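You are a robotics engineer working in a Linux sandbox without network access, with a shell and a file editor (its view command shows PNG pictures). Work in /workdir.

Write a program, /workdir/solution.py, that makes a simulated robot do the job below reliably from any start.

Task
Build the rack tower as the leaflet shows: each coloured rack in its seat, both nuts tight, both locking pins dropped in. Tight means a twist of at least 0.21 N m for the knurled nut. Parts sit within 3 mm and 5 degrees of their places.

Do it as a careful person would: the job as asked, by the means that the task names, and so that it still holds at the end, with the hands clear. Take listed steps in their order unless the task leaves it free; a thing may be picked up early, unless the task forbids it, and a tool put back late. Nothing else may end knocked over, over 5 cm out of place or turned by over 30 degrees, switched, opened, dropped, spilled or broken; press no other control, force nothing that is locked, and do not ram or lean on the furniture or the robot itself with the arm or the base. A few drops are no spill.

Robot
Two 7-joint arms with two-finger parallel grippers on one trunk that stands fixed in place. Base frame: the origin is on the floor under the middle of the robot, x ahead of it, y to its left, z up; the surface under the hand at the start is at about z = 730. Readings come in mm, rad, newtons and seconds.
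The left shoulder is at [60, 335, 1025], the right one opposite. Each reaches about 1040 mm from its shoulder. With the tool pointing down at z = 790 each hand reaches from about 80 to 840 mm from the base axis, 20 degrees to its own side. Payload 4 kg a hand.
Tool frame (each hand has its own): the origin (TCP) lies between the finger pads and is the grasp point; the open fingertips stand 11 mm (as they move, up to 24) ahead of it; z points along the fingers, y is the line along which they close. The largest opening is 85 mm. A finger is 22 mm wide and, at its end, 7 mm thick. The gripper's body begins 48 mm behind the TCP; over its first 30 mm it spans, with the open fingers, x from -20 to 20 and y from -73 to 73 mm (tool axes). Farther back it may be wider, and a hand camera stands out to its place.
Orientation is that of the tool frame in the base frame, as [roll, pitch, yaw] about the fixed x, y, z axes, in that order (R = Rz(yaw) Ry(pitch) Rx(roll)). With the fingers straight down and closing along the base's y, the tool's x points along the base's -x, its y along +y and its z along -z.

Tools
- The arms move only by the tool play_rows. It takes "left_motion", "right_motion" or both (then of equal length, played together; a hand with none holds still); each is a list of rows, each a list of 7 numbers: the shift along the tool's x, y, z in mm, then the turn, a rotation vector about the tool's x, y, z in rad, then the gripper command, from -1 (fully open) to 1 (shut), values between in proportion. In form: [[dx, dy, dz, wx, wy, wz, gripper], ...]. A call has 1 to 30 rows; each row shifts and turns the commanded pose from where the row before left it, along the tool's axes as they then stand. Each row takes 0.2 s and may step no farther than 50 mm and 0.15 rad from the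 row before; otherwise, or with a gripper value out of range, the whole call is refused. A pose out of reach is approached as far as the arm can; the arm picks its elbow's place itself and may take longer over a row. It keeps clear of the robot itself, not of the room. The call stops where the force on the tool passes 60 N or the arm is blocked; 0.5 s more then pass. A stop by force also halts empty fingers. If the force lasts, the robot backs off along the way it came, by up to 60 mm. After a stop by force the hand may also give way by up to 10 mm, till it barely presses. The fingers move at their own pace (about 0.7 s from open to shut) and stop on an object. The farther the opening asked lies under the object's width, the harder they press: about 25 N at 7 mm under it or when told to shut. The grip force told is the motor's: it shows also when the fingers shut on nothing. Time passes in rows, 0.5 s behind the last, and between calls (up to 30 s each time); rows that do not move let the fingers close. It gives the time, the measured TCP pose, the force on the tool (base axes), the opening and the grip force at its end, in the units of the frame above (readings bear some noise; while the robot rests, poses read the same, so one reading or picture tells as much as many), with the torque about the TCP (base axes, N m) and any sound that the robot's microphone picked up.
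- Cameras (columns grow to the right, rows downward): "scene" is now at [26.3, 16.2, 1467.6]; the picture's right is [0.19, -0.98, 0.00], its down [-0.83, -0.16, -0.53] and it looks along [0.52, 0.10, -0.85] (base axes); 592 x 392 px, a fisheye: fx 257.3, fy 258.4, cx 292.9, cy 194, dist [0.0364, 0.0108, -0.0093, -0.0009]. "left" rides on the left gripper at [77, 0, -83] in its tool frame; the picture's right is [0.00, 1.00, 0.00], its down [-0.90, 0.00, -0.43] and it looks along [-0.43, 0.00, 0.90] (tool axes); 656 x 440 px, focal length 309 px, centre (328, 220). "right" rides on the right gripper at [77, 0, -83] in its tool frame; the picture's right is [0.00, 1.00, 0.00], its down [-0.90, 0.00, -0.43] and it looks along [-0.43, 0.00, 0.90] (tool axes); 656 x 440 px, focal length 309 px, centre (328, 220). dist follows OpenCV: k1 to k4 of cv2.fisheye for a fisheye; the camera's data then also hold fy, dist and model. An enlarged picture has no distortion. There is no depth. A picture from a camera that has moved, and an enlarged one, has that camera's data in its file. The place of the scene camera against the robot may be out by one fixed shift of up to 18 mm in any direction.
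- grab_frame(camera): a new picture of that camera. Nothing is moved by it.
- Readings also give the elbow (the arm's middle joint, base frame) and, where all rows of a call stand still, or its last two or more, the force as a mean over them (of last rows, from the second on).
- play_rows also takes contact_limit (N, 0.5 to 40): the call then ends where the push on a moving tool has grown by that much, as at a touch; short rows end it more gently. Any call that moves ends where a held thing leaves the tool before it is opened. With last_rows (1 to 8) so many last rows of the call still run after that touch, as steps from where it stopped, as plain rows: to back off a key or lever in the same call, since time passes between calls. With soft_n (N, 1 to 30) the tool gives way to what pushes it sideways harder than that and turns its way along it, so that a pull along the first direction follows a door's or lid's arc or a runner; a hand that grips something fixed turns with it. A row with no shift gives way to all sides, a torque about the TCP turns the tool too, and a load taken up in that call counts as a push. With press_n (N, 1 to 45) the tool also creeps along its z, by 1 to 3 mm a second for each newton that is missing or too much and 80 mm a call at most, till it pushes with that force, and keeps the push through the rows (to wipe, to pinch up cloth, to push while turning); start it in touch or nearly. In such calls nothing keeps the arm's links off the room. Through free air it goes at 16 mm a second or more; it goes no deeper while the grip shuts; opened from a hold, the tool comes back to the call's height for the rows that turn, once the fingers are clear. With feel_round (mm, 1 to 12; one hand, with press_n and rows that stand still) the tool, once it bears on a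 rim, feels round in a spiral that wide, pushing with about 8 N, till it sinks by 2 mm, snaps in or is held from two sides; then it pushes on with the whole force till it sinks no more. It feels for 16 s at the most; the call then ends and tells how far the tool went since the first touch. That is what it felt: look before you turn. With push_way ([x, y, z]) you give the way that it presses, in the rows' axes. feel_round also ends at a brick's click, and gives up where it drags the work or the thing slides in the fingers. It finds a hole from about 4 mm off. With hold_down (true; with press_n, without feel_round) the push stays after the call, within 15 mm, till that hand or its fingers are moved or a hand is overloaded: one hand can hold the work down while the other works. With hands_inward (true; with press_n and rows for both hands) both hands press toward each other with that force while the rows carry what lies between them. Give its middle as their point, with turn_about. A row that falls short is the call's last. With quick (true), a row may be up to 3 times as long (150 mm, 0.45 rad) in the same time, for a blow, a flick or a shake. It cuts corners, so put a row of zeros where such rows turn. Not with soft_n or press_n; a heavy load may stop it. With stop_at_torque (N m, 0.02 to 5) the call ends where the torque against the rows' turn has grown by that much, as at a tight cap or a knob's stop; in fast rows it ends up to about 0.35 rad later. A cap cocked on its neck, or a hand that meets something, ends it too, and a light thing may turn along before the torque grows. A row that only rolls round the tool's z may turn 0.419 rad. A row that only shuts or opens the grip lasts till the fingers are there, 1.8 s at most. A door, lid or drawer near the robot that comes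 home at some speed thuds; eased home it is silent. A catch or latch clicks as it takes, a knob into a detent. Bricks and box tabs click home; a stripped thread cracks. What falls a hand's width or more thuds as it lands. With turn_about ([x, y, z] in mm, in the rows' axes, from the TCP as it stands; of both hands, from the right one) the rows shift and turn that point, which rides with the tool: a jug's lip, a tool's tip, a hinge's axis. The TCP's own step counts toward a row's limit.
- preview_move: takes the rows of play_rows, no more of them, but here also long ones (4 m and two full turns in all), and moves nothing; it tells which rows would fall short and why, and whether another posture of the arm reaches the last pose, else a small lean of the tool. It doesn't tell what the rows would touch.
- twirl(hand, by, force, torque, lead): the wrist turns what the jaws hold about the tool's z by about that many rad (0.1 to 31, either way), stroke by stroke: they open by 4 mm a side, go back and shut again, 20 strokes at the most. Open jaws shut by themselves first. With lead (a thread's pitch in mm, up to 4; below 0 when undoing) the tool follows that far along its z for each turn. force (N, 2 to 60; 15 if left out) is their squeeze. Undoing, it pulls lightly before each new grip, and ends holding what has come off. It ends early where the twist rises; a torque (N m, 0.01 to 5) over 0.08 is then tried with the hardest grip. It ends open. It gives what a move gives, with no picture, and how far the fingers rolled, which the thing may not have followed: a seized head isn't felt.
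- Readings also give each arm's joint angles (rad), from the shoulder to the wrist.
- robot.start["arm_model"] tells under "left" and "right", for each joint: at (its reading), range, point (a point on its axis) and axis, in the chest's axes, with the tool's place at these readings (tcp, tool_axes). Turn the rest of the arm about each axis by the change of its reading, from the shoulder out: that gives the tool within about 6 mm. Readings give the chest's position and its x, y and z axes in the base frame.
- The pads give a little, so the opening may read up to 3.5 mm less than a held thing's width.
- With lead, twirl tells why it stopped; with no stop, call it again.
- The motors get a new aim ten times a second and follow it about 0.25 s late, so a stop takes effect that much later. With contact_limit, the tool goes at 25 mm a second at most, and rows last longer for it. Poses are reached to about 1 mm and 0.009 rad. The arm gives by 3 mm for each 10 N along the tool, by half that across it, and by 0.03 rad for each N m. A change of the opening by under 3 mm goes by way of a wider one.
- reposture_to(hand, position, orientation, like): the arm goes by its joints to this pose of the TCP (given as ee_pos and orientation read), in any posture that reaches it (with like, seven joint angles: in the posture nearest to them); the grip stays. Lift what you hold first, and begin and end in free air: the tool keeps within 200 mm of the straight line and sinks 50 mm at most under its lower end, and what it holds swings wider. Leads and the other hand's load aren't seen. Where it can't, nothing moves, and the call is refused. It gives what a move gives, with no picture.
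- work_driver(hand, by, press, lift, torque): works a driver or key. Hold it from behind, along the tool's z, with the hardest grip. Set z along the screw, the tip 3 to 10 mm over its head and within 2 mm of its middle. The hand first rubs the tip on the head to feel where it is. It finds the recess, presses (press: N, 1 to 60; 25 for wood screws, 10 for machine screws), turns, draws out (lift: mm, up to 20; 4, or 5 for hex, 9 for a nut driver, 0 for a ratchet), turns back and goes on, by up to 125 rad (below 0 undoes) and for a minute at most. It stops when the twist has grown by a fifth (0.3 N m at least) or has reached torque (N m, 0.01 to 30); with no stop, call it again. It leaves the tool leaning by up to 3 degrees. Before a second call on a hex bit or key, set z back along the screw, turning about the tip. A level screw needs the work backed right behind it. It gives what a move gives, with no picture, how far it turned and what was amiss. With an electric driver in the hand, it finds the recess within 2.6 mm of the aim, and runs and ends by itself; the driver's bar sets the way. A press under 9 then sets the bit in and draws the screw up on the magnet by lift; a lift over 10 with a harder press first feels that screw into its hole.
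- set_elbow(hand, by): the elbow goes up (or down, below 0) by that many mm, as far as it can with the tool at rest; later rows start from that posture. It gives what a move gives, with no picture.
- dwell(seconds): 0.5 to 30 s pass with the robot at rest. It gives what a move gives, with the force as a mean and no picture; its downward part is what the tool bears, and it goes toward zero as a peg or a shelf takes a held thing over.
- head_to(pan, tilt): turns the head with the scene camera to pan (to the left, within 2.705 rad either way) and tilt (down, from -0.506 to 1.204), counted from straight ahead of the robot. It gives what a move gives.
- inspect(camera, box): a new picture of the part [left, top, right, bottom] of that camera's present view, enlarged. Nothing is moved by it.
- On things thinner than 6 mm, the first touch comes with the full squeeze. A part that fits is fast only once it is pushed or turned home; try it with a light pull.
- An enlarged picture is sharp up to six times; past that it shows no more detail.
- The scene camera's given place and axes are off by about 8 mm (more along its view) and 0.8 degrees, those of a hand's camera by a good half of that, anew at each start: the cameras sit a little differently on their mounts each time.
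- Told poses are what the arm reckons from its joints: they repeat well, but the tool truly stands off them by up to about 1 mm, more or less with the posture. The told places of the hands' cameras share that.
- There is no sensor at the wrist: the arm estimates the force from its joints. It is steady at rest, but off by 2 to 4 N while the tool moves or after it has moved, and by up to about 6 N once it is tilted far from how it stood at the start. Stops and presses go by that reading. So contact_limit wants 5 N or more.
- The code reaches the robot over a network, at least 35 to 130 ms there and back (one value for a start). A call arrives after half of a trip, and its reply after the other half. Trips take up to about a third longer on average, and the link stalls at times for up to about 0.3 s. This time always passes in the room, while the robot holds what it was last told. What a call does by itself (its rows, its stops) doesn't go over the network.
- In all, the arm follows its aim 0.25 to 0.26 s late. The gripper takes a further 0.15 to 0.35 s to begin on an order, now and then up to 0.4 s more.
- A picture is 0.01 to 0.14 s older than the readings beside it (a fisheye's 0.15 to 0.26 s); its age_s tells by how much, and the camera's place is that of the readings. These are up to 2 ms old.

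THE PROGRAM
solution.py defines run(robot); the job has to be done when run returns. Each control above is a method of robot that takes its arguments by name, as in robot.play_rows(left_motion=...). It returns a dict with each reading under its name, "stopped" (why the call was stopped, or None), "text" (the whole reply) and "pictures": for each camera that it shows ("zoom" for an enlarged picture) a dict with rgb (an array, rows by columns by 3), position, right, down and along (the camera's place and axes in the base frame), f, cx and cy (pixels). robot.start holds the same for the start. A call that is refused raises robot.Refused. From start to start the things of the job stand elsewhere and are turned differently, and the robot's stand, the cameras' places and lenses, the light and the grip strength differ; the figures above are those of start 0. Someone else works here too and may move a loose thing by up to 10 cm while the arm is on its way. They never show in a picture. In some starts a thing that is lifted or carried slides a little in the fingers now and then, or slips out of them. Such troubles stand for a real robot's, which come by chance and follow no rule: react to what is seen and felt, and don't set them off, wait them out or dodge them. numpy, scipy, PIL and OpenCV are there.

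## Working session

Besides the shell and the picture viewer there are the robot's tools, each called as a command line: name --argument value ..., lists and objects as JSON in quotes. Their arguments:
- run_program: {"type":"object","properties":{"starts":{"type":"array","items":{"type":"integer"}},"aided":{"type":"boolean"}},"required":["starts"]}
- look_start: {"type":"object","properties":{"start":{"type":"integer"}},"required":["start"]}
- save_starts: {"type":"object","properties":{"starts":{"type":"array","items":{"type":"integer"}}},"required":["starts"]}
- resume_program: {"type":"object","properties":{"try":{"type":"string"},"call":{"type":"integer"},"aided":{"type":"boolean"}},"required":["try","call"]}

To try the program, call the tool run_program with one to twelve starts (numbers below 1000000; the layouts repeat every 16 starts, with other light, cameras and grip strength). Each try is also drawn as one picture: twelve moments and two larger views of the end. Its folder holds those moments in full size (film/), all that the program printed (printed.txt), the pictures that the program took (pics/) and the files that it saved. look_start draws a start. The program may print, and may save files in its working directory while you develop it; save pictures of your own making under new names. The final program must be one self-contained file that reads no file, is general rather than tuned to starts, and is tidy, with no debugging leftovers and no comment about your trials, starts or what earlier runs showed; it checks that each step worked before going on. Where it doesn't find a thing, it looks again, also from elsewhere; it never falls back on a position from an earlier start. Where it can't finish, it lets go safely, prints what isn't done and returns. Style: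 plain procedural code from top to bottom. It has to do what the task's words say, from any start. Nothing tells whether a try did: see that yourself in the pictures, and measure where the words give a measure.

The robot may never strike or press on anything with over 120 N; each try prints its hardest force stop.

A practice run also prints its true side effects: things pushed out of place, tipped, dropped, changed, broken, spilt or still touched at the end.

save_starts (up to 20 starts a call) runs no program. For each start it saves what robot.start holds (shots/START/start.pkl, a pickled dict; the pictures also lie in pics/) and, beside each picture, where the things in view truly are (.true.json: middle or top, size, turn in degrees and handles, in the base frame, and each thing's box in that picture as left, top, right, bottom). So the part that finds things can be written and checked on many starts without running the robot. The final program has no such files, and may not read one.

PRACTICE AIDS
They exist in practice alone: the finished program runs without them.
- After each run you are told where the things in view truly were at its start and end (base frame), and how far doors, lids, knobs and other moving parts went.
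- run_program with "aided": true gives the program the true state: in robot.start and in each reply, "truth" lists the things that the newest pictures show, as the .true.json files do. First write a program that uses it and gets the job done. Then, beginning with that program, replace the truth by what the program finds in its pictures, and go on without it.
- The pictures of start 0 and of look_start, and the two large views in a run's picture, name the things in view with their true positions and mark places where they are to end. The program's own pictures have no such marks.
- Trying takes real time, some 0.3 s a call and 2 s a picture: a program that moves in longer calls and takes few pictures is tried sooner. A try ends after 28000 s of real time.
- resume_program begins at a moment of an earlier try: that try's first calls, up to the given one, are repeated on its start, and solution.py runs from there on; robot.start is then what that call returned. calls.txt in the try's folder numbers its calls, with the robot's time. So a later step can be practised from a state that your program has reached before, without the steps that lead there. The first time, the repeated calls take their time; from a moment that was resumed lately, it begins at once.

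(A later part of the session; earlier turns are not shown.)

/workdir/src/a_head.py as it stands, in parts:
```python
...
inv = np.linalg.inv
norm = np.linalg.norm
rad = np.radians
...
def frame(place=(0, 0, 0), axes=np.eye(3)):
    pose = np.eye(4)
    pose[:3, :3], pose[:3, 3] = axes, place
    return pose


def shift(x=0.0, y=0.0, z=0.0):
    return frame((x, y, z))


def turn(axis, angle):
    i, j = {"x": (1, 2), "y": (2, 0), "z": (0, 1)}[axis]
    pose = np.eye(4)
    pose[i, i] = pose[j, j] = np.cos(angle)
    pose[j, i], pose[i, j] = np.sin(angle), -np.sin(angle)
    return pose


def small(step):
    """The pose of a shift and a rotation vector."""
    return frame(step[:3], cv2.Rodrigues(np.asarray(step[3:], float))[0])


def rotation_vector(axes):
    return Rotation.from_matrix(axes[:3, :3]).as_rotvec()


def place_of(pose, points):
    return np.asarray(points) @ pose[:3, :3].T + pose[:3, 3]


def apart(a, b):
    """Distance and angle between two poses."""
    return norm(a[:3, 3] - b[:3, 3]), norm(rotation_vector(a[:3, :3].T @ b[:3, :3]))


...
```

View /workdir/view/a.png

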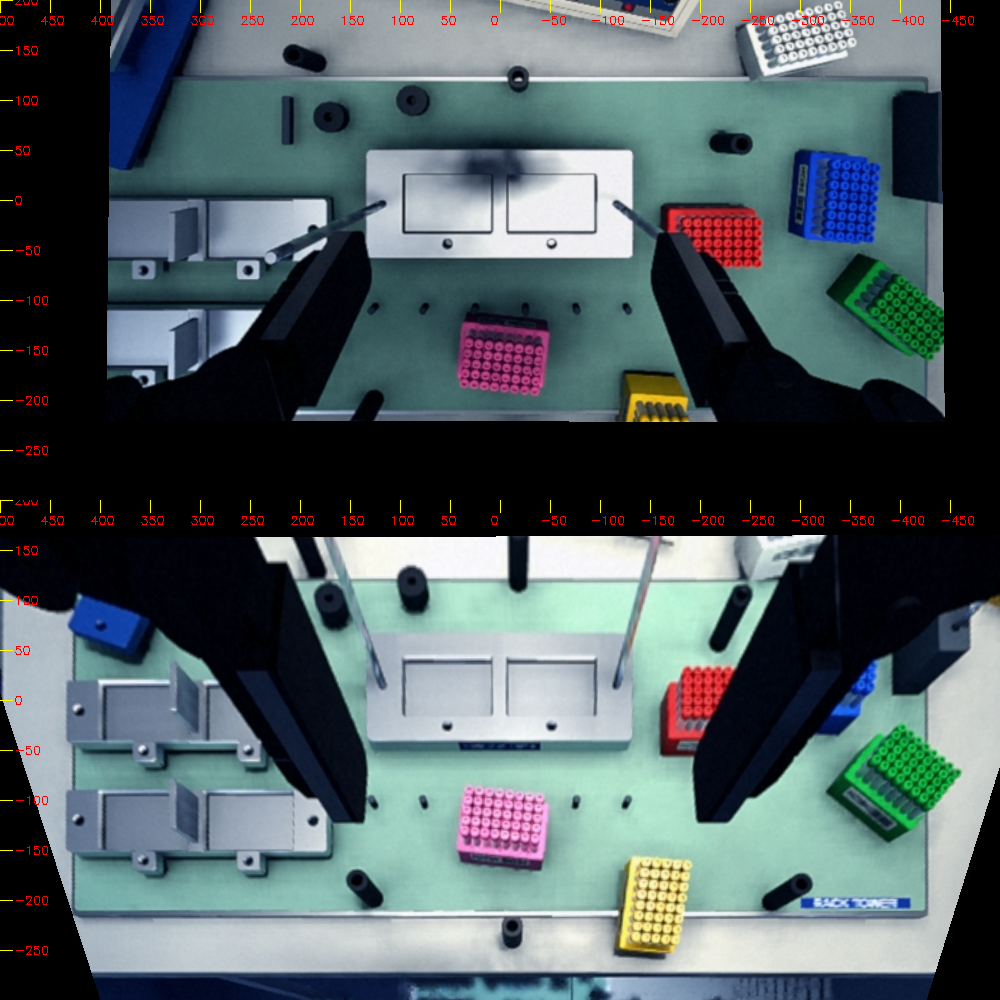

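View /workdir/view/b.png

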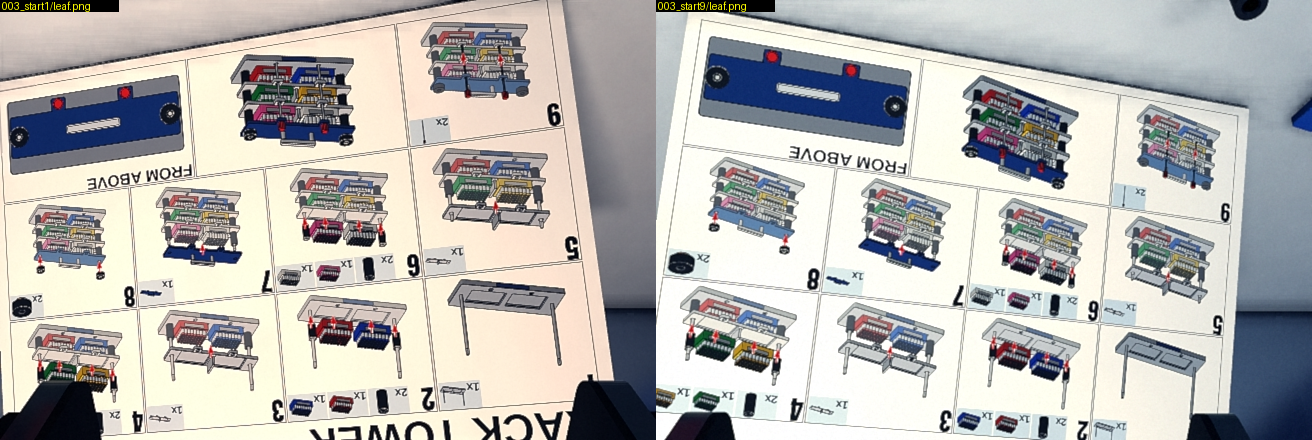

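```bash
cd /workdir && cat > src/d_arms.py <<'E'
# ------------------------------------------------------------------ the arms' reach

HANDS = ("left", "right")
SIDE = {"left": 1, "right": -1}
SIGNS = {"left": np.array([-1, 1, 1, 1, 1, 1, 1]), "right": np.array([1, 1, -1, 1, -1, 1, -1])}
LIMITS = np.array([3.05, 2.2, 3.05, 2.53, 3.05, 2.04, 3.05])
UPPER_ARM, FOREARM, WRIST = 420.7, 314.4, 309.5
SWIVELS = rad([0, 15, -15, 30, -30, 45, -45, 60, -60])


def shoulder(hand):
    return np.array([60, 335.4 * SIDE[hand], 1024.8])


def pointing(place, bearing, lean=0.0):
    """A tool that points down, its camera toward the bearing; a lean above 0 lifts the camera."""
    return frame(place) @ turn("z", bearing) @ turn("y", -lean) @ turn("x", np.pi)


def tool_at(hand, joints):
    pose = frame(shoulder(hand))
    for angle, axis, length in zip(joints * SIGNS[hand], "zyzyzyz", (0, UPPER_ARM, 0, FOREARM, 0, WRIST, 0)):
        pose = pose @ turn(axis, angle) @ shift(z=length)
    return pose @ turn("z", np.pi)


def turns(axis, angles):
    i, j = {"y": (2, 0), "z": (0, 1)}[axis]
    axes = np.zeros(np.shape(angles) + (3, 3)) + np.eye(3)
    axes[..., i, i] = axes[..., j, j] = np.cos(angles)
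    axes[..., j, i], axes[..., i, j] = np.sin(angles), -np.sin(angles)
    return axes


def three_joints(axes, sign):
    """The angles about z, y and z that make up a rotation, the middle one with the given sign."""
    return np.stack([np.arctan2(sign * axes[..., 1, 2], sign * axes[..., 0, 2]),
                     sign * np.arccos(np.clip(axes[..., 2, 2], -1, 1)),
                     np.arctan2(sign * axes[..., 2, 1], -sign * axes[..., 2, 0])], -1)


def postures(hand, tools, near=None):
    """For each tool pose the easiest joint angles, and their strain, which is infinite out of reach."""
    tools = np.asarray(tools)
    wrist = tools[:, :3, 3] - WRIST * tools[:, :3, 2] - shoulder(hand)
    span = norm(wrist, axis=1)
    bend = np.arccos(np.clip((span ** 2 - UPPER_ARM ** 2 - FOREARM ** 2) / (2 * UPPER_ARM * FOREARM), -1, 1))
    inner = np.arctan2(FOREARM * np.sin(bend), UPPER_ARM + FOREARM * np.cos(bend))
    upper = (turns("z", np.arctan2(wrist[:, 1], wrist[:, 0])) @ turns("y", np.arccos(wrist[:, 2] / span))
             @ turns("z", SWIVELS[:, None]) @ turns("y", -inner))
    rest = (upper @ turns("y", bend)).swapaxes(-1, -2) @ tools[:, :3, :3] @ turns("z", np.pi)
    elbow = np.broadcast_to(bend[:, None], upper.shape[:2] + (1,))
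    joints = np.concatenate([np.concatenate([three_joints(upper, a), elbow, three_joints(rest, b)], -1)
                             for a in (1, -1) for b in (1, -1)]) * SIGNS[hand]
    room = LIMITS - np.abs(joints)
    strain = ((np.maximum(0.5 - room, 0) ** 2).sum(-1) * 8 + np.tile(SWIVELS, 4)[:, None] ** 2
              + 0.3 * joints[..., 2] ** 2 + 0.15 * joints[..., 4] ** 2 + np.maximum(span - 700, 0) / 30)
    strain[(room.min(-1) < 0.1) | (span > 731) | (wrist[:, 0] < 90)] = np.inf
    choice = strain + (0 if near is None else 0.6 * np.abs(joints - near).max(-1))
    best = choice.argmin(0), np.arange(len(tools))
    return joints[best], strain[best]


def posture(hand, tool, near=None):
    joints, strain = postures(hand, [tool], near)
    return joints[0] if np.isfinite(strain[0]) else None


E
cat > dev/lib2.py <<'E'
import pickle
from PIL import Image
from types import SimpleNamespace
def tool_of(job,hand):
    return frame(job.now[hand+'_ee_pos'],Rotation.from_euler('xyz',job.now[hand+'_orientation']).as_matrix())
def joints_of(job,hand): return np.array(job.now[hand+'_joint angles'])
def rows_through(start, poses, opening, step=45, swing=0.14):
    rows = []
    for goal in poses:
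        distance, angle = apart(start, goal)
        count = int(max(1, np.ceil(distance / step), np.ceil(angle / swing)))
        way, spin = (goal[:3, 3] - start[:3, 3]) / count, rotation_vector(inv(start) @ goal) / count
        for _ in range(count):
            row = np.r_[way @ start[:3, :3], spin]
            start = start @ small(row)
            rows.append([*map(float, row), 1 - 2 * opening / 85])
    return rows
def go(job,hand,T,rows_first=True):
    q0=joints_of(job,hand); q=posture(hand,T,q0)
    if q is None: print('no ik',hand,T[:3,3].round()); return False
    t0=job.now['time']; how=''
    if rows_first:
        start=tool_of(job,hand)
        fine=[tool_at(hand,q0+(q-q0)*t) for t in np.linspace(0,1,21)]
        n=int(np.ceil(max(max(apart(a,b)[0]/44,apart(a,b)[1]/0.135) for a,b in zip(fine,fine[1:]))*20))
        rows=rows_through(start,[tool_at(hand,q0+(q-q0)*t) for t in np.linspace(0,1,n+1)[1:-1]]+[T],85,49,0.149)
        for i in range(0,len(rows),30):
            pv=job.robot.preview_move(**{hand+'_motion':rows[i:i+30]})
            if any('fall short' in k for k in pv): how+='P'; break
            job.now=job.robot.play_rows(**{hand+'_motion':rows[i:i+30]}); how+='r'
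    dq=joints_of(job,hand)-q
    if abs(dq).max()>0.6 or apart(tool_of(job,hand),T)[0]>5:
        try:
            job.now=job.robot.reposture_to(hand=hand,position=[float(v) for v in T[:3,3]],orientation=[float(v) for v in Rotation.from_matrix(T[:3,:3]).as_euler('xyz')],like=[float(v) for v in q]); how+='R'
        except job.robot.Refused as e:
            print('refused',hand,T[:3,3].round(),str(e)[:200]); return False
    job.log.append(f"{hand} {T[:3,3].round()} {how} span {abs(q-q0).max():.1f} dq {dq.round(1)} dt {job.now['time']-t0:.1f} {job.now['stopped'] or ''}")
    return True
def snap(job,hand,name,zoom=1):
    job.now=job.robot.dwell(seconds=0.5)
    r=job.robot.inspect(camera=hand,box=[int(v) for v in (328-328/zoom,220-220/zoom,328+328/zoom,220+220/zoom)]) if zoom>1 else job.robot.grab_frame(camera=hand)
    for k,p in r['pictures'].items():
        p=dict(p); p['reading']={a:b for a,b in job.now.items() if a not in('pictures','text')}
        Image.fromarray(p.pop('rgb')).save(f'{name}.png'); pickle.dump(p,open(f'{name}.pkl','wb'))
    job.truth+=r.get('truth',[])
CAMERA=shift(77,0,-83)@turn('y',rad(-25.5))
def viewing(target,bearing,lean,distance):
    R=pointing((0,0,0),bearing,lean)
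    return frame(np.array(target,float)-place_of(R@CAMERA,(0,0,distance)))@R
E
cat > dev/collect.py <<'E'
def run(robot):
    job=SimpleNamespace(robot=robot,now=robot.start,log=[],truth=list(robot.start['truth']))
    pin=min([t for t in robot.start['truth'] if t['name']=='locking pin'],key=lambda t:t['centre'][0])['centre']
    B=np.array([round((pin[0]-24-20)/50)*50+20,round((pin[1]+406-30)/50)*50+30,750.])
    park=lambda h:pointing((330,520*SIDE[h],1120),rad(20*SIDE[h]))
    go(job,'right',park('right'))
    for hand in HANDS:
        s=SIDE[hand]
        for k,(x,y,b,l) in enumerate([(420,130,0,30),(750,130,0,25),(750,440,0,25),(420,440,0,30)]):
            if go(job,hand,viewing((x,s*y+50,738),rad(b),rad(l),400)): snap(job,hand,f's_{hand}{k}')
        az=np.arctan2(B[1]-s*335,B[0]-60)
        for k,(b,l,d) in enumerate([(az+s*1.6,10,330),(az,50,330),(az,0,350),(az-s*1.6,10,330)]):
            for dl in (0,10,20):
                T=viewing(B+[0,0,40],b,rad(l+dl),d)
                if posture(hand,T) is None: T=viewing(B+[0,0,40],az+(b-az)*0.6,rad(l+dl+5),d)
                if posture(hand,T) is not None: break
            if go(job,hand,T): snap(job,hand,f'c_{hand}{k}')
        go(job,hand,park(hand))
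    open('log.txt','w').write('\n'.join(job.log)); pickle.dump((B,job.truth),open('truth.pkl','wb'))
E
cat src/a_head.py src/d_arms.py dev/lib2.py dev/collect.py > solution.py
python3 - <<'E'
exec(open('/workdir/solution.py').read())
np.set_printoptions(precision=2,suppress=True,linewidth=170)
q=np.array([-0.045, 0.375, -0.745, 1.487, 0.257, 1.377, 2.428]); T=tool_at('left',q); print(T, posture('left',T), posture('left',T,q))
q=np.array([-0.487, 0.312, -1.11, 1.564, 0.281, 1.44, 2.501]); T=tool_at('right',q); print(T[:3,3], posture('right',T))
for hand in HANDS:
  s=SIDE[hand]
  for x,y,b,l in [(420,130,0,30),(750,130,0,25),(750,440,0,25),(420,440,0,30)]:
    T=viewing((x,s*y+50,738),rad(b),rad(l),400); q=posture(hand,T); print(T[:3,3],q, apart(tool_at(hand,q),T))
  for B in ([520,-20,750.],[670,130,750.],[670,180,750]):
    B=np.array(B);az=np.arctan2(B[1]-s*335,B[0]-60)
    for k,(b,l,d) in enumerate([(az+s*1.6,10,330),(az,50,330),(az,0,350),(az-s*1.6,10,330)]):
        for dl in (0,10,20):
            T=viewing(B+[0,0,40],b,rad(l+dl),d)
            if posture(hand,T) is None: T=viewing(B+[0,0,40],az+(b-az)*0.6,rad(l+dl+5),d)
            if posture(hand,T) is not None: break
        print(hand,B,T[:3,3],dl,posture(hand,T))
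E
```

```text
[[  -1.      0.      0.    447.97]
 [   0.      1.     -0.    140.06]
 [  -0.     -0.     -1.   1046.9 ]
 [   0.      0.      0.      1.  ]] [0.47 0.31 0.   1.49 0.   1.35 2.68] [ 0.02  0.35 -0.63  1.49  0.21  1.37  2.47]
[ 424.17 -209.47 1074.81] [-0.34  0.25 -0.87  1.56  0.19  1.42  2.6 ]
[ 363.43  180.   1026.39] [ 0.81 -0.15 -0.    2.21  0.54  0.78 -1.14] (np.float64(2.4116620165382783e-13), np.float64(5.303787007024937e-16))
[ 718.78  180.   1030.22] [ 0.29  0.61  0.    1.15  0.15  0.97 -0.34] (np.float64(8.526512829121202e-14), np.float64(2.2838438361568867e-16))
[ 718.78  490.   1030.22] [-0.28  0.61  0.    1.15 -0.14  0.97  0.34] (np.float64(0.0), np.float64(2.1989216273175204e-16))
[ 363.43  490.   1026.39] [-0.8  -0.15 -0.    2.21 -0.54  0.78  1.13] (np.float64(0.0), np.float64(1.6693354760507998e-16))
left [520. -20. 750.] [ 535.73    1.66 1012.89] 0 [ 0.7   0.7   0.    0.97  0.17  1.49 -1.66]
left [520. -20. 750.] [369.04  96.5  908.46] 20 None
left [520. -20. 750.] [ 578.33  -65.01 1022.9 ] 0 [ 0.66  0.98  0.    0.36 -0.    1.8  -0.  ]
left [520. -20. 750.] [ 503.03  -40.71 1012.89] 0 [ 0.61  0.7   0.    0.97 -0.17  1.49  1.66]
left [670. 130. 750.] [ 677.78  155.61 1012.89] 0 [ 0.37  0.91  0.    0.55  0.18  1.69 -1.62]
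left [670. 130. 750.] [553.63 169.11 977.95] 0 [ 0.33  0.24  0.    2.28 -0.   -0.25  0.  ]
left [670. 130. 750.] [ 700.44  119.77 1032.16] 10 [ 0.32  0.82  0.    0.66  0.    1.48 -0.  ]
left [670. 130. 750.] [ 660.73  104.88 1012.89] 0 [ 0.28  0.91  0.    0.55 -0.18  1.69  1.62]
left [670 180 750] [ 675.83  206.13 1012.89] 0 [ 0.29  0.85  0.    0.67  0.17  1.63 -1.63]
left [670 180 750] [551.02 210.23 977.95] 0 [ 0.25  0.22  0.    2.32 -0.   -0.27  0.  ]
left [670 180 750] [ 721.46  166.92 1028.44] 0 [ 0.25  0.99  0.    0.32  0.    1.75 -0.  ]
left [670 180 750] [ 662.65  154.26 1012.89] 0 [ 0.21  0.85  0.    0.67 -0.17  1.63  1.63]
[ 363.43  -80.   1026.39] [ 1.04  0.05 -0.    2.02  0.59  0.88 -1.38] (np.float64(2.929642751054232e-13), np.float64(1.1084962783356014e-15))
[ 718.78  -80.   1030.22] [ 0.45  0.71 -0.    0.97  0.21  1.08 -0.51] (np.float64(2.382173337059642e-13), np.float64(2.2647350569863797e-16))
[ 718.78 -390.   1030.22] [-0.1   0.56 -0.    1.23 -0.05  0.91  0.13] (np.float64(0.0), np.float64(2.8140777944718834e-16))
[ 363.43 -390.   1026.39] [-0.35 -0.31  0.    2.31 -0.28  0.66  0.53] (np.float64(1.797546735911271e-13), np.float64(1.4160799961508049e-16))
right [520. -20. 750.] [ 534.47  -42.52 1012.89] 0 [ 0.65  0.63 -0.    1.09  0.18  1.44 -1.67]
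right [520. -20. 750.] [ 362.66 -127.74  908.46] 20 None
right [520. -20. 750.] [ 580.79   21.63 1022.9 ] 0 [ 0.6   0.86 -0.    0.61  0.    1.68 -0.  ]
right [520. -20. 750.] [ 504.24    1.64 1012.89] 0 [ 0.55  0.63 -0.    1.09 -0.18  1.44  1.67]
right [670. 130. 750.] [ 603.37  151.25 1003.32] 20 [ 0.97  0.95 -0.    0.65  0.59  1.37 -1.35]
right [670. 130. 750.] [572.37  55.58 977.95] 0 [ 0.65  0.46 -0.    1.9  -0.01 -0.1   0.01]
right [670. 130. 750.] [ 661.71  123.68 1034.06] 20 [ 0.65  0.95 -0.    0.45  0.    1.39 -0.  ]
right [670. 130. 750.] [ 672.83   60.12 1003.32] 20 [ 0.34  0.95 -0.    0.65 -0.59  1.37  1.35]
right [670 180 750] [ 602.4   197.9  1003.32] 20 [ 1.    1.11 -0.    0.33  0.58  1.51 -1.24]
right [670 180 750] [576.2  100.81 977.95] 0 [ 0.7   0.52 -0.    1.8  -0.01 -0.05  0.01]
right [670 180 750] [ 645.81  159.58 1032.22] 20 [ 0.7   0.87 -0.    0.64  0.    1.19 -0.  ]
right [670 180 750] [ 676.31  110.35 1003.32] 20 [ 0.4   1.1  -0.    0.33 -0.58  1.51  1.24]
```

```bash
cd /workdir && sed -i 's/for dl in (0,10,20):/for dl in (0,10,20,-10,-20) if k!=1 else (0,-10,-20):/' dev/collect.py && cat src/a_head.py src/d_arms.py dev/lib2.py dev/collect.py > solution.py
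```

```text
(no output)
```

run_program --starts '[0,1,2,3,4,5,6,7]' --aided true

```text
start 0: the program ran to its end; ended at 100 s after 72 calls; force stops 0; side effects: none; picture: runs/007_start0/film.png
truly, at the start (base frame, mm): blue half rack middle [728.0, -249.0, 756.0], turned -172.0 degrees; tower spacer middle [580.0, -94.0, 759.0], turned -138.0 degrees; red half rack middle [345.0, -109.0, 758.0], turned 65.0 degrees; tower spacer middle [389.0, 65.0, 759.0], turned 82.0 degrees; tower shelf middle [431.0, 370.0, 763.0], turned -90.0 degrees; yellow half rack middle [672.0, -137.0, 760.0], turned -167.0 degrees; tower spacer middle [315.0, 43.0, 751.0], turned -97.0 degrees; green half rack middle [468.0, -242.0, 760.0], turned 59.0 degrees; tower spacer middle [329.0, 304.0, 751.0], turned -10.0 degrees; tower shelf middle [536.0, 370.0, 763.0], turned -90.0 degrees; white half rack middle [602.0, -236.0, 760.0], turned -113.0 degrees; tower spacer middle [450.0, 50.0, 759.0], turned -32.0 degrees; pink half rack middle [540.0, -423.0, 752.0], turned -10.0 degrees; tower spacer middle [624.0, 237.0, 759.0], turned -40.0 degrees; tower top plate middle [676.0, 442.0, 766.0], turned 108.0 degrees; locking pin middle [594.0, -326.0, 831.0], turned -90.0 degrees
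truly, at the end (base frame, mm): blue half rack middle [728.0, -249.0, 756.0], turned -172.0 degrees; tower spacer middle [580.0, -94.0, 759.0], turned -138.0 degrees; red half rack middle [345.0, -109.0, 758.0], turned 65.0 degrees; tower spacer middle [389.0, 65.0, 759.0], turned 82.0 degrees; tower shelf middle [431.0, 370.0, 763.0], turned -90.0 degrees; yellow half rack middle [672.0, -137.0, 760.0], turned -167.0 degrees; tower spacer middle [315.0, 43.0, 751.0], turned -97.0 degrees; green half rack middle [468.0, -242.0, 760.0], turned 59.0 degrees; tower spacer middle [329.0, 304.0, 751.0], turned -10.0 degrees; tower shelf middle [536.0, 370.0, 763.0], turned -90.0 degrees; white half rack middle [602.0, -236.0, 760.0], turned -113.0 degrees; tower spacer middle [450.0, 50.0, 759.0], turned -32.0 degrees; pink half rack middle [540.0, -423.0, 752.0], turned -10.0 degrees; tower spacer middle [624.0, 237.0, 759.0], turned -40.0 degrees; tower top plate middle [676.0, 442.0, 766.0], turned 108.0 degrees; locking pin middle [594.0, -326.0, 831.0], turned -90.0 degrees

start 1: the program ran to its end; ended at 96 s after 73 calls; force stops 0; side effects: none; picture: runs/007_start1/film.png
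truly, at the start (base frame, mm): blue half rack middle [730.0, -275.0, 752.0], turned -61.0 degrees; tower spacer middle [422.0, 366.0, 759.0], turned -21.0 degrees; red half rack middle [459.0, -131.0, 760.0], turned -153.0 degrees; tower spacer middle [380.0, 466.0, 759.0], turned -5.0 degrees; tower shelf middle [300.0, 412.0, 754.0], turned 87.0 degrees; yellow half rack middle [585.0, -120.0, 760.0], turned -90.0 degrees; tower spacer middle [264.0, 211.0, 751.0], turned -3.0 degrees; green half rack middle [440.0, -266.0, 760.0], turned -114.0 degrees; tower spacer middle [636.0, -30.0, 759.0], turned -139.0 degrees; tower shelf middle [486.0, 370.0, 763.0], turned -90.0 degrees; white half rack middle [585.0, -235.0, 760.0], turned -90.0 degrees; tower spacer middle [352.0, 155.0, 759.0], turned 158.0 degrees; pink half rack middle [325.0, -228.0, 760.0], turned -92.0 degrees; tower spacer middle [638.0, -297.0, 759.0], turned -9.0 degrees; tower top plate middle [591.0, 370.0, 766.0], turned -90.0 degrees; locking pin middle [544.0, -326.0, 831.0], turned -90.0 degrees
truly, at the end (base frame, mm): blue half rack middle [730.0, -275.0, 752.0], turned -61.0 degrees; tower spacer middle [422.0, 366.0, 759.0], turned -21.0 degrees; red half rack middle [459.0, -131.0, 760.0], turned -153.0 degrees; tower spacer middle [380.0, 466.0, 759.0], turned -5.0 degrees; tower shelf middle [300.0, 412.0, 754.0], turned 87.0 degrees; yellow half rack middle [585.0, -120.0, 760.0], turned -90.0 degrees; tower spacer middle [264.0, 211.0, 751.0], turned -3.0 degrees; green half rack middle [440.0, -266.0, 760.0], turned -114.0 degrees; tower spacer middle [636.0, -30.0, 759.0], turned -139.0 degrees; tower shelf middle [486.0, 370.0, 763.0], turned -90.0 degrees; white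 half rack middle [585.0, -235.0, 760.0], turned -90.0 degrees; tower spacer middle [352.0, 155.0, 759.0], turned 158.0 degrees; pink half rack middle [325.0, -228.0, 760.0], turned -92.0 degrees; tower spacer middle [638.0, -297.0, 759.0], turned -9.0 degrees; tower top plate middle [591.0, 370.0, 766.0], turned -90.0 degrees; locking pin middle [544.0, -326.0, 831.0], turned -90.0 degrees

start 2: the program ran to its end; ended at 91 s after 71 calls; force stops 0; side effects: none; picture: runs/007_start2/film.png
truly, at the start (base frame, mm): blue half rack middle [378.0, -110.0, 760.0], turned 11.0 degrees; tower spacer middle [449.0, 368.0, 759.0], turned -123.0 degrees; red half rack middle [744.0, -107.0, 752.0], turned -177.0 degrees; tower spacer middle [284.0, 515.0, 751.0], turned -130.0 degrees; tower shelf middle [381.0, 470.0, 763.0], turned -90.0 degrees; yellow half rack middle [585.0, -20.0, 760.0], turned -90.0 degrees; tower spacer middle [285.0, 236.0, 751.0], turned -176.0 degrees; green half rack middle [375.0, -231.0, 760.0], turned 26.0 degrees; tower spacer middle [337.0, 288.0, 759.0], turned 18.0 degrees; tower shelf middle [488.0, 527.0, 762.0], turned -96.0 degrees; white half rack middle [585.0, -135.0, 760.0], turned -90.0 degrees; tower spacer middle [407.0, 232.0, 759.0], turned 155.0 degrees; pink half rack middle [359.0, 55.0, 760.0], turned 79.0 degrees; tower spacer middle [285.0, 87.0, 751.0], turned -6.0 degrees; tower top plate middle [643.0, 548.0, 761.0], turned -92.0 degrees; locking pin middle [544.0, -226.0, 831.0], turned -90.0 degrees
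truly, at the end (base frame, mm): blue half rack middle [378.0, -110.0, 760.0], turned 11.0 degrees; tower spacer middle [449.0, 368.0, 759.0], turned -123.0 degrees; red half rack middle [744.0, -107.0, 752.0], turned -177.0 degrees; tower spacer middle [284.0, 515.0, 751.0], turned -130.0 degrees; tower shelf middle [381.0, 470.0, 763.0], turned -90.0 degrees; yellow half rack middle [585.0, -20.0, 760.0], turned -90.0 degrees; tower spacer middle [285.0, 236.0, 751.0], turned -176.0 degrees; green half rack middle [375.0, -231.0, 760.0], turned 26.0 degrees; tower spacer middle [337.0, 288.0, 759.0], turned 18.0 degrees; tower shelf middle [488.0, 527.0, 762.0], turned -96.0 degrees; white half rack middle [585.0, -135.0, 760.0], turned -90.0 degrees; tower spacer middle [407.0, 232.0, 759.0], turned 155.0 degrees; pink half rack middle [359.0, 55.0, 760.0], turned 79.0 degrees; tower spacer middle [285.0, 87.0, 751.0], turned -6.0 degrees; tower top plate middle [643.0, 548.0, 761.0], turned -92.0 degrees; locking pin middle [544.0, -226.0, 831.0], turned -90.0 degrees

start 3: the program ran to its end; ended at 102 s after 74 calls; force stops 0; side effects: none; picture: runs/007_start3/film.png
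truly, at the start (base frame, mm): blue half rack middle [324.0, -34.0, 760.0], turned -123.0 degrees; tower spacer middle [511.0, -31.0, 759.0], turned -8.0 degrees; red half rack middle [508.0, -387.0, 752.0], turned -80.0 degrees; tower spacer middle [312.0, 128.0, 759.0], turned -173.0 degrees; tower shelf middle [381.0, 420.0, 763.0], turned -90.0 degrees; yellow half rack middle [748.0, -188.0, 752.0], turned 11.0 degrees; tower spacer middle [269.0, 355.0, 751.0], turned 134.0 degrees; green half rack middle [298.0, -171.0, 758.0], turned -57.0 degrees; tower spacer middle [677.0, 36.0, 740.0], turned 87.0 degrees; tower shelf middle [486.0, 420.0, 763.0], turned -90.0 degrees; white half rack middle [533.0, -127.0, 760.0], turned -17.0 degrees; tower spacer middle [352.0, 236.0, 759.0], turned -26.0 degrees; pink half rack middle [405.0, -128.0, 760.0], turned 171.0 degrees; tower spacer middle [619.0, -39.0, 759.0], turned 64.0 degrees; tower top plate middle [643.0, 488.0, 762.0], turned -80.0 degrees; locking pin middle [544.0, -276.0, 831.0], turned -90.0 degrees
truly, at the end (base frame, mm): blue half rack middle [324.0, -34.0, 760.0], turned -123.0 degrees; tower spacer middle [511.0, -31.0, 759.0], turned -8.0 degrees; red half rack middle [508.0, -387.0, 752.0], turned -80.0 degrees; tower spacer middle [312.0, 128.0, 759.0], turned -173.0 degrees; tower shelf middle [381.0, 420.0, 763.0], turned -90.0 degrees; yellow half rack middle [748.0, -188.0, 752.0], turned 11.0 degrees; tower spacer middle [269.0, 355.0, 751.0], turned 134.0 degrees; green half rack middle [298.0, -171.0, 758.0], turned -57.0 degrees; tower spacer middle [677.0, 36.0, 740.0], turned 87.0 degrees; tower shelf middle [486.0, 420.0, 763.0], turned -90.0 degrees; white half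 rack middle [533.0, -127.0, 760.0], turned -17.0 degrees; tower spacer middle [352.0, 236.0, 759.0], turned -26.0 degrees; pink half rack middle [405.0, -128.0, 760.0], turned 171.0 degrees; tower spacer middle [619.0, -39.0, 759.0], turned 64.0 degrees; tower top plate middle [643.0, 488.0, 762.0], turned -80.0 degrees; locking pin middle [544.0, -276.0, 831.0], turned -90.0 degrees

start 4: the program ran to its end; ended at 94 s after 72 calls; force stops 0; side effects: none; picture: runs/007_start4/film.png
truly, at the start (base frame, mm): blue half rack middle [367.0, -332.0, 760.0], turned -29.0 degrees; tower spacer middle [369.0, 114.0, 759.0], turned 17.0 degrees; red half rack middle [301.0, -200.0, 759.0], turned -50.0 degrees; tower spacer middle [607.0, 248.0, 759.0], turned -161.0 degrees; tower shelf middle [322.0, 377.0, 757.0], turned -106.0 degrees; yellow half rack middle [618.0, -125.0, 760.0], turned -90.0 degrees; tower spacer middle [281.0, 71.0, 740.0], turned 97.0 degrees; green half rack middle [466.0, -229.0, 760.0], turned -141.0 degrees; tower spacer middle [314.0, -36.0, 759.0], turned -76.0 degrees; tower shelf middle [486.0, 370.0, 763.0], turned -90.0 degrees; white half rack middle [481.0, -113.0, 760.0], turned 83.0 degrees; tower spacer middle [389.0, 40.0, 759.0], turned -84.0 degrees; pink half rack middle [395.0, -120.0, 760.0], turned -90.0 degrees; tower spacer middle [556.0, -405.0, 751.0], turned 120.0 degrees; tower top plate middle [669.0, 432.0, 756.0], turned -135.0 degrees; locking pin middle [544.0, -326.0, 831.0], turned -90.0 degrees
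truly, at the end (base frame, mm): blue half rack middle [367.0, -332.0, 760.0], turned -29.0 degrees; tower spacer middle [369.0, 114.0, 759.0], turned 17.0 degrees; red half rack middle [301.0, -200.0, 759.0], turned -50.0 degrees; tower spacer middle [607.0, 248.0, 759.0], turned -161.0 degrees; tower shelf middle [322.0, 377.0, 757.0], turned -106.0 degrees; yellow half rack middle [618.0, -125.0, 760.0], turned -90.0 degrees; tower spacer middle [281.0, 71.0, 740.0], turned 97.0 degrees; green half rack middle [466.0, -229.0, 760.0], turned -141.0 degrees; tower spacer middle [314.0, -36.0, 759.0], turned -76.0 degrees; tower shelf middle [486.0, 370.0, 763.0], turned -90.0 degrees; white half rack middle [481.0, -113.0, 760.0], turned 83.0 degrees; tower spacer middle [389.0, 40.0, 759.0], turned -84.0 degrees; pink half rack middle [395.0, -120.0, 760.0], turned -90.0 degrees; tower spacer middle [556.0, -405.0, 751.0], turned 120.0 degrees; tower top plate middle [669.0, 432.0, 756.0], turned -135.0 degrees; locking pin middle [544.0, -326.0, 831.0], turned -90.0 degrees

start 5: the program ran to its end; ended at 97 s after 72 calls; force stops 0; side effects: none; picture: runs/007_start5/film.png
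truly, at the start (base frame, mm): blue half rack middle [768.0, -257.0, 757.0], turned 109.0 degrees; tower spacer middle [557.0, -116.0, 759.0], turned -116.0 degrees; red half rack middle [632.0, -271.0, 760.0], turned -179.0 degrees; tower spacer middle [761.0, 88.0, 751.0], turned -2.0 degrees; tower shelf middle [481.0, 370.0, 763.0], turned -90.0 degrees; yellow half rack middle [696.0, -145.0, 760.0], turned -126.0 degrees; tower spacer middle [700.0, -38.0, 759.0], turned -43.0 degrees; green half rack middle [388.0, -113.0, 757.0], turned 69.0 degrees; tower spacer middle [370.0, 191.0, 751.0], turned -151.0 degrees; tower shelf middle [586.0, 370.0, 763.0], turned -90.0 degrees; white half rack middle [490.0, -265.0, 760.0], turned -49.0 degrees; tower spacer middle [717.0, 44.0, 759.0], turned -106.0 degrees; pink half rack middle [495.0, -120.0, 760.0], turned -90.0 degrees; tower spacer middle [385.0, -34.0, 751.0], turned -31.0 degrees; tower top plate middle [691.0, 370.0, 766.0], turned -90.0 degrees; locking pin middle [644.0, -326.0, 831.0], turned -90.0 degrees
truly, at the end (base frame, mm): blue half rack middle [768.0, -257.0, 757.0], turned 109.0 degrees; tower spacer middle [557.0, -116.0, 759.0], turned -116.0 degrees; red half rack middle [632.0, -271.0, 760.0], turned -179.0 degrees; tower spacer middle [761.0, 88.0, 751.0], turned -2.0 degrees; tower shelf middle [481.0, 370.0, 763.0], turned -90.0 degrees; yellow half rack middle [696.0, -145.0, 760.0], turned -126.0 degrees; tower spacer middle [700.0, -38.0, 759.0], turned -43.0 degrees; green half rack middle [388.0, -113.0, 757.0], turned 69.0 degrees; tower spacer middle [370.0, 191.0, 751.0], turned -151.0 degrees; tower shelf middle [586.0, 370.0, 763.0], turned -90.0 degrees;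 white half rack middle [490.0, -265.0, 760.0], turned -49.0 degrees; tower spacer middle [717.0, 44.0, 759.0], turned -106.0 degrees; pink half rack middle [495.0, -120.0, 760.0], turned -90.0 degrees; tower spacer middle [385.0, -34.0, 751.0], turned -31.0 degrees; tower top plate middle [691.0, 370.0, 766.0], turned -90.0 degrees; locking pin middle [644.0, -326.0, 831.0], turned -90.0 degrees

start 6: the program ran to its end; ended at 97 s after 72 calls; force stops 0; side effects: none; picture: runs/007_start6/film.png
truly, at the start (base frame, mm): blue half rack middle [540.0, -285.0, 760.0], turned -90.0 degrees; tower spacer middle [718.0, 180.0, 740.0], turned 91.0 degrees; red half rack middle [633.0, -172.0, 760.0], turned -96.0 degrees; tower spacer middle [401.0, 10.0, 759.0], turned 153.0 degrees; tower shelf middle [431.0, 320.0, 763.0], turned -90.0 degrees; yellow half rack middle [726.0, -235.0, 755.0], turned 96.0 degrees; tower spacer middle [368.0, -68.0, 759.0], turned 106.0 degrees; green half rack middle [392.0, -275.0, 760.0], turned -180.0 degrees; tower spacer middle [686.0, -60.0, 759.0], turned -54.0 degrees; tower shelf middle [536.0, 320.0, 763.0], turned -90.0 degrees; white half rack middle [635.0, -285.0, 760.0], turned -90.0 degrees; tower spacer middle [370.0, 66.0, 759.0], turned 75.0 degrees; pink half rack middle [362.0, -180.0, 760.0], turned 3.0 degrees; tower spacer middle [448.0, -425.0, 740.0], turned 3.0 degrees; tower top plate middle [641.0, 320.0, 766.0], turned -90.0 degrees; locking pin middle [594.0, -376.0, 831.0], turned -90.0 degrees
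truly, at the end (base frame, mm): blue half rack middle [540.0, -285.0, 760.0], turned -90.0 degrees; tower spacer middle [718.0, 180.0, 740.0], turned 91.0 degrees; red half rack middle [633.0, -172.0, 760.0], turned -96.0 degrees; tower spacer middle [401.0, 10.0, 759.0], turned 153.0 degrees; tower shelf middle [431.0, 320.0, 763.0], turned -90.0 degrees; yellow half rack middle [726.0, -235.0, 755.0], turned 96.0 degrees; tower spacer middle [368.0, -68.0, 759.0], turned 106.0 degrees; green half rack middle [392.0, -275.0, 760.0], turned -180.0 degrees; tower spacer middle [686.0, -60.0, 759.0], turned -54.0 degrees; tower shelf middle [536.0, 320.0, 763.0], turned -90.0 degrees; white half rack middle [635.0, -285.0, 760.0], turned -90.0 degrees; tower spacer middle [370.0, 66.0, 759.0], turned 75.0 degrees; pink half rack middle [362.0, -180.0, 760.0], turned 3.0 degrees; tower spacer middle [448.0, -425.0, 740.0], turned 3.0 degrees; tower top plate middle [641.0, 320.0, 766.0], turned -90.0 degrees; locking pin middle [594.0, -376.0, 831.0], turned -90.0 degrees

start 7: the program ran to its end; ended at 96 s after 72 calls; force stops 0; side effects: none; picture: runs/007_start7/film.png
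truly, at the start (base frame, mm): blue half rack middle [528.0, -355.0, 758.0], turned 6.0 degrees; tower spacer middle [382.0, -69.0, 751.0], turned -41.0 degrees; red half rack middle [726.0, 77.0, 760.0], turned -87.0 degrees; tower spacer middle [579.0, -119.0, 759.0], turned 24.0 degrees; tower shelf middle [481.0, 370.0, 763.0], turned -90.0 degrees; yellow half rack middle [833.0, -227.0, 752.0], turned -170.0 degrees; tower spacer middle [691.0, -130.0, 759.0], turned 132.0 degrees; green half rack middle [452.0, -232.0, 760.0], turned -55.0 degrees; tower spacer middle [780.0, 160.0, 740.0], turned 98.0 degrees; tower shelf middle [586.0, 370.0, 763.0], turned -90.0 degrees; white half rack middle [650.0, -225.0, 760.0], turned 33.0 degrees; tower spacer middle [511.0, 175.0, 759.0], turned -51.0 degrees; pink half rack middle [471.0, -72.0, 760.0], turned 14.0 degrees; tower spacer middle [468.0, 176.0, 759.0], turned 160.0 degrees; tower top plate middle [754.0, 443.0, 756.0], turned -98.0 degrees; locking pin middle [644.0, -326.0, 831.0], turned -90.0 degrees
truly, at the end (base frame, mm): blue half rack middle [528.0, -355.0, 758.0], turned 6.0 degrees; tower spacer middle [382.0, -69.0, 751.0], turned -41.0 degrees; red half rack middle [726.0, 77.0, 760.0], turned -87.0 degrees; tower spacer middle [579.0, -119.0, 759.0], turned 24.0 degrees; tower shelf middle [481.0, 370.0, 763.0], turned -90.0 degrees; yellow half rack middle [833.0, -227.0, 752.0], turned -170.0 degrees; tower spacer middle [691.0, -130.0, 759.0], turned 132.0 degrees; green half rack middle [452.0, -232.0, 760.0], turned -55.0 degrees; tower spacer middle [780.0, 160.0, 740.0], turned 98.0 degrees; tower shelf middle [586.0, 370.0, 763.0], turned -90.0 degrees; white half rack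 middle [650.0, -225.0, 760.0], turned 33.0 degrees; tower spacer middle [511.0, 175.0, 759.0], turned -51.0 degrees; pink half rack middle [471.0, -72.0, 760.0], turned 14.0 degrees; tower spacer middle [468.0, 176.0, 759.0], turned 160.0 degrees; tower top plate middle [754.0, 443.0, 756.0], turned -98.0 degrees; locking pin middle [644.0, -326.0, 831.0], turned -90.0 degrees
```

```bash
cd /workdir; ls runs; cat runs/*7_start0/log.txt runs/*7_start2/log.txt
```

```text
002_start0
003_start1
003_start12
003_start14
003_start2
003_start21
003_start3
003_start4
003_start9
004_start0
005_start1
006_start0
006_start9
007_start0
007_start1
007_start2
007_start3
007_start4
007_start5
007_start6
007_start7
right [ 330. -520. 1120.] r span 2.3 dq [-0.2  0.  -0.2 -0.   0.   0.   0. ] dt 5.9 
left [ 363.  180. 1026.] r span 3.2 dq [ 0.2  0.   0.1 -0.   0.1  0.  -0.1] dt 5.7 
left [ 719.  180. 1030.] r span 1.1 dq [-0.2  0.  -0.4 -0.   0.3  0.1 -0.2] dt 3.1 
left [ 719.  490. 1030.] r span 0.7 dq [-0.1  0.  -0.1 -0.   0.1  0.  -0.1] dt 2.7 
left [ 363.  490. 1026.] rR span 1.1 dq [-0.7 -0.  -0.6 -0.  -0.2  0.1  0.2] dt 5.7 
left [ 581.  104. 1013.] r span 2.8 dq [ 0.1 -0.   0.3  0.  -0.2 -0.   0.1] dt 4.0 
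left [491. 119. 996.] r span 1.5 dq [-0.2  0.  -0.2 -0.   0.1  0.  -0.1] dt 4.1 
left [ 636.   47. 1023.] r span 1.7 dq [-0.  -0.  -0.1  0.   0.1 -0.  -0. ] dt 2.7 
left [ 557.   56. 1013.] r span 1.7 dq [-0.2  0.  -0.5  0.   0.3 -0.  -0.2] dt 3.7 
left [ 330.  520. 1120.] r span 1.2 dq [ 0.1  0.   0.1 -0.  -0.  -0.   0. ] dt 5.0 
right [ 363.  -80. 1026.] rR span 1.9 dq [-0.9  0.1 -0.9 -0.   0.1  0.  -0.1] dt 8.4 
right [ 719.  -80. 1030.] r span 1.1 dq [-0. -0.  0.  0. -0.  0.  0.] dt 2.9 
right [ 719. -390. 1030.] r span 0.6 dq [-0.1  0.  -0.1 -0.   0.1 -0.  -0. ] dt 3.4 
right [ 363. -390. 1026.] r span 1.1 dq [-0.1  0.  -0.  -0.  -0.1  0.   0.1] dt 3.6 
right [ 586.   59. 1013.] r span 2.2 dq [-0.  -0.  -0.1  0.   0.  -0.  -0. ] dt 4.5 
right [475.   3. 978.] r span 2.0 dq [ 0.4  0.   0.4  0.   0.5 -0.  -0.5] dt 4.4 
right [ 595.  100. 1032.] r span 1.8 dq [-0.  -0.  -0.1  0.   0.1 -0.  -0. ] dt 3.5 
right [ 553.  100. 1013.] r span 1.6 dq [-0.1  0.  -0.4  0.   0.4 -0.  -0.1] dt 3.7 
right [ 330. -520. 1120.] r span 1.3 dq [ 0.2 -0.   0.2 -0.  -0.   0.   0. ] dt 5.5 right [ 330. -520. 1120.] r span 2.2 dq [ 0.3 -0.   0.4  0.  -0.  -0.   0. ] dt 6.1 
left [ 363.  180. 1026.] r span 1.5 dq [ 0.4 -0.   0.4  0.   0.1  0.1 -0.1] dt 6.0 
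left [ 719.  180. 1030.] r span 1.1 dq [ 0.2  0.   0.4  0.  -0.3  0.   0.2] dt 3.1 
left [ 719.  490. 1030.] r span 0.8 dq [ 0.1  0.   0.3 -0.  -0.2  0.   0.1] dt 2.6 
left [ 363.  490. 1026.] r span 1.1 dq [ 0.3 -0.   0.3  0.   0.  -0.  -0. ] dt 2.9 
left [ 528.  206. 1013.] r span 2.8 dq [ 0.3  0.   0.5  0.  -0.2 -0.   0.2] dt 3.7 
left [436. 208. 996.] r span 1.5 dq [ 0.2 -0.   0.2  0.  -0.  -0.   0. ] dt 3.7 
left [ 590.  156. 1023.] r span 1.3 dq [ 0.1  0.   0.2  0.  -0.1  0.   0.1] dt 2.3 
left [ 511.  155. 1013.] r span 1.6 dq [-0.1  0.  -0.2  0.   0.1 -0.  -0.1] dt 3.9 
left [ 330.  520. 1120.] r span 1.4 dq [ 0.4 -0.   0.4  0.  -0.   0.   0. ] dt 4.5 
right [ 363.  -80. 1026.] r span 1.7 dq [-0.4  0.  -0.4 -0.   0.   0.  -0. ] dt 3.9 
right [ 719.  -80. 1030.] r span 1.1 dq [-0.1  0.  -0.3 -0.   0.2  0.  -0.1] dt 2.7 
right [ 719. -390. 1030.] r span 0.8 dq [-0.2  0.  -0.4 -0.   0.3  0.  -0.2] dt 2.5 
right [ 363. -390. 1026.] r span 1.1 dq [-0.4 -0.  -0.3 -0.  -0.2  0.1  0.3] dt 2.9 
right [ 527.  179. 1014.] r span 1.9 dq [-0.1 -0.  -0.3  0.   0.2  0.  -0.1] dt 5.2 
right [438.  88. 978.] rR span 1.8 dq [ 0.3  0.   0.4  0.   0.6 -0.1 -0.7] dt 6.5 
right [ 527.  188. 1034.] r span 1.6 dq [-0. -0. -0.  0.  0. -0.  0.] dt 2.5 
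right [ 518.  187. 1014.] r span 1.0 dq [-0.1 -0.  -0.3  0.   0.2 -0.  -0.1] dt 2.5 
right [ 330. -520. 1120.] r span 1.3 dq [ 0.3 -0.   0.3 -0.  -0.   0.   0. ] dt 5.7 
```

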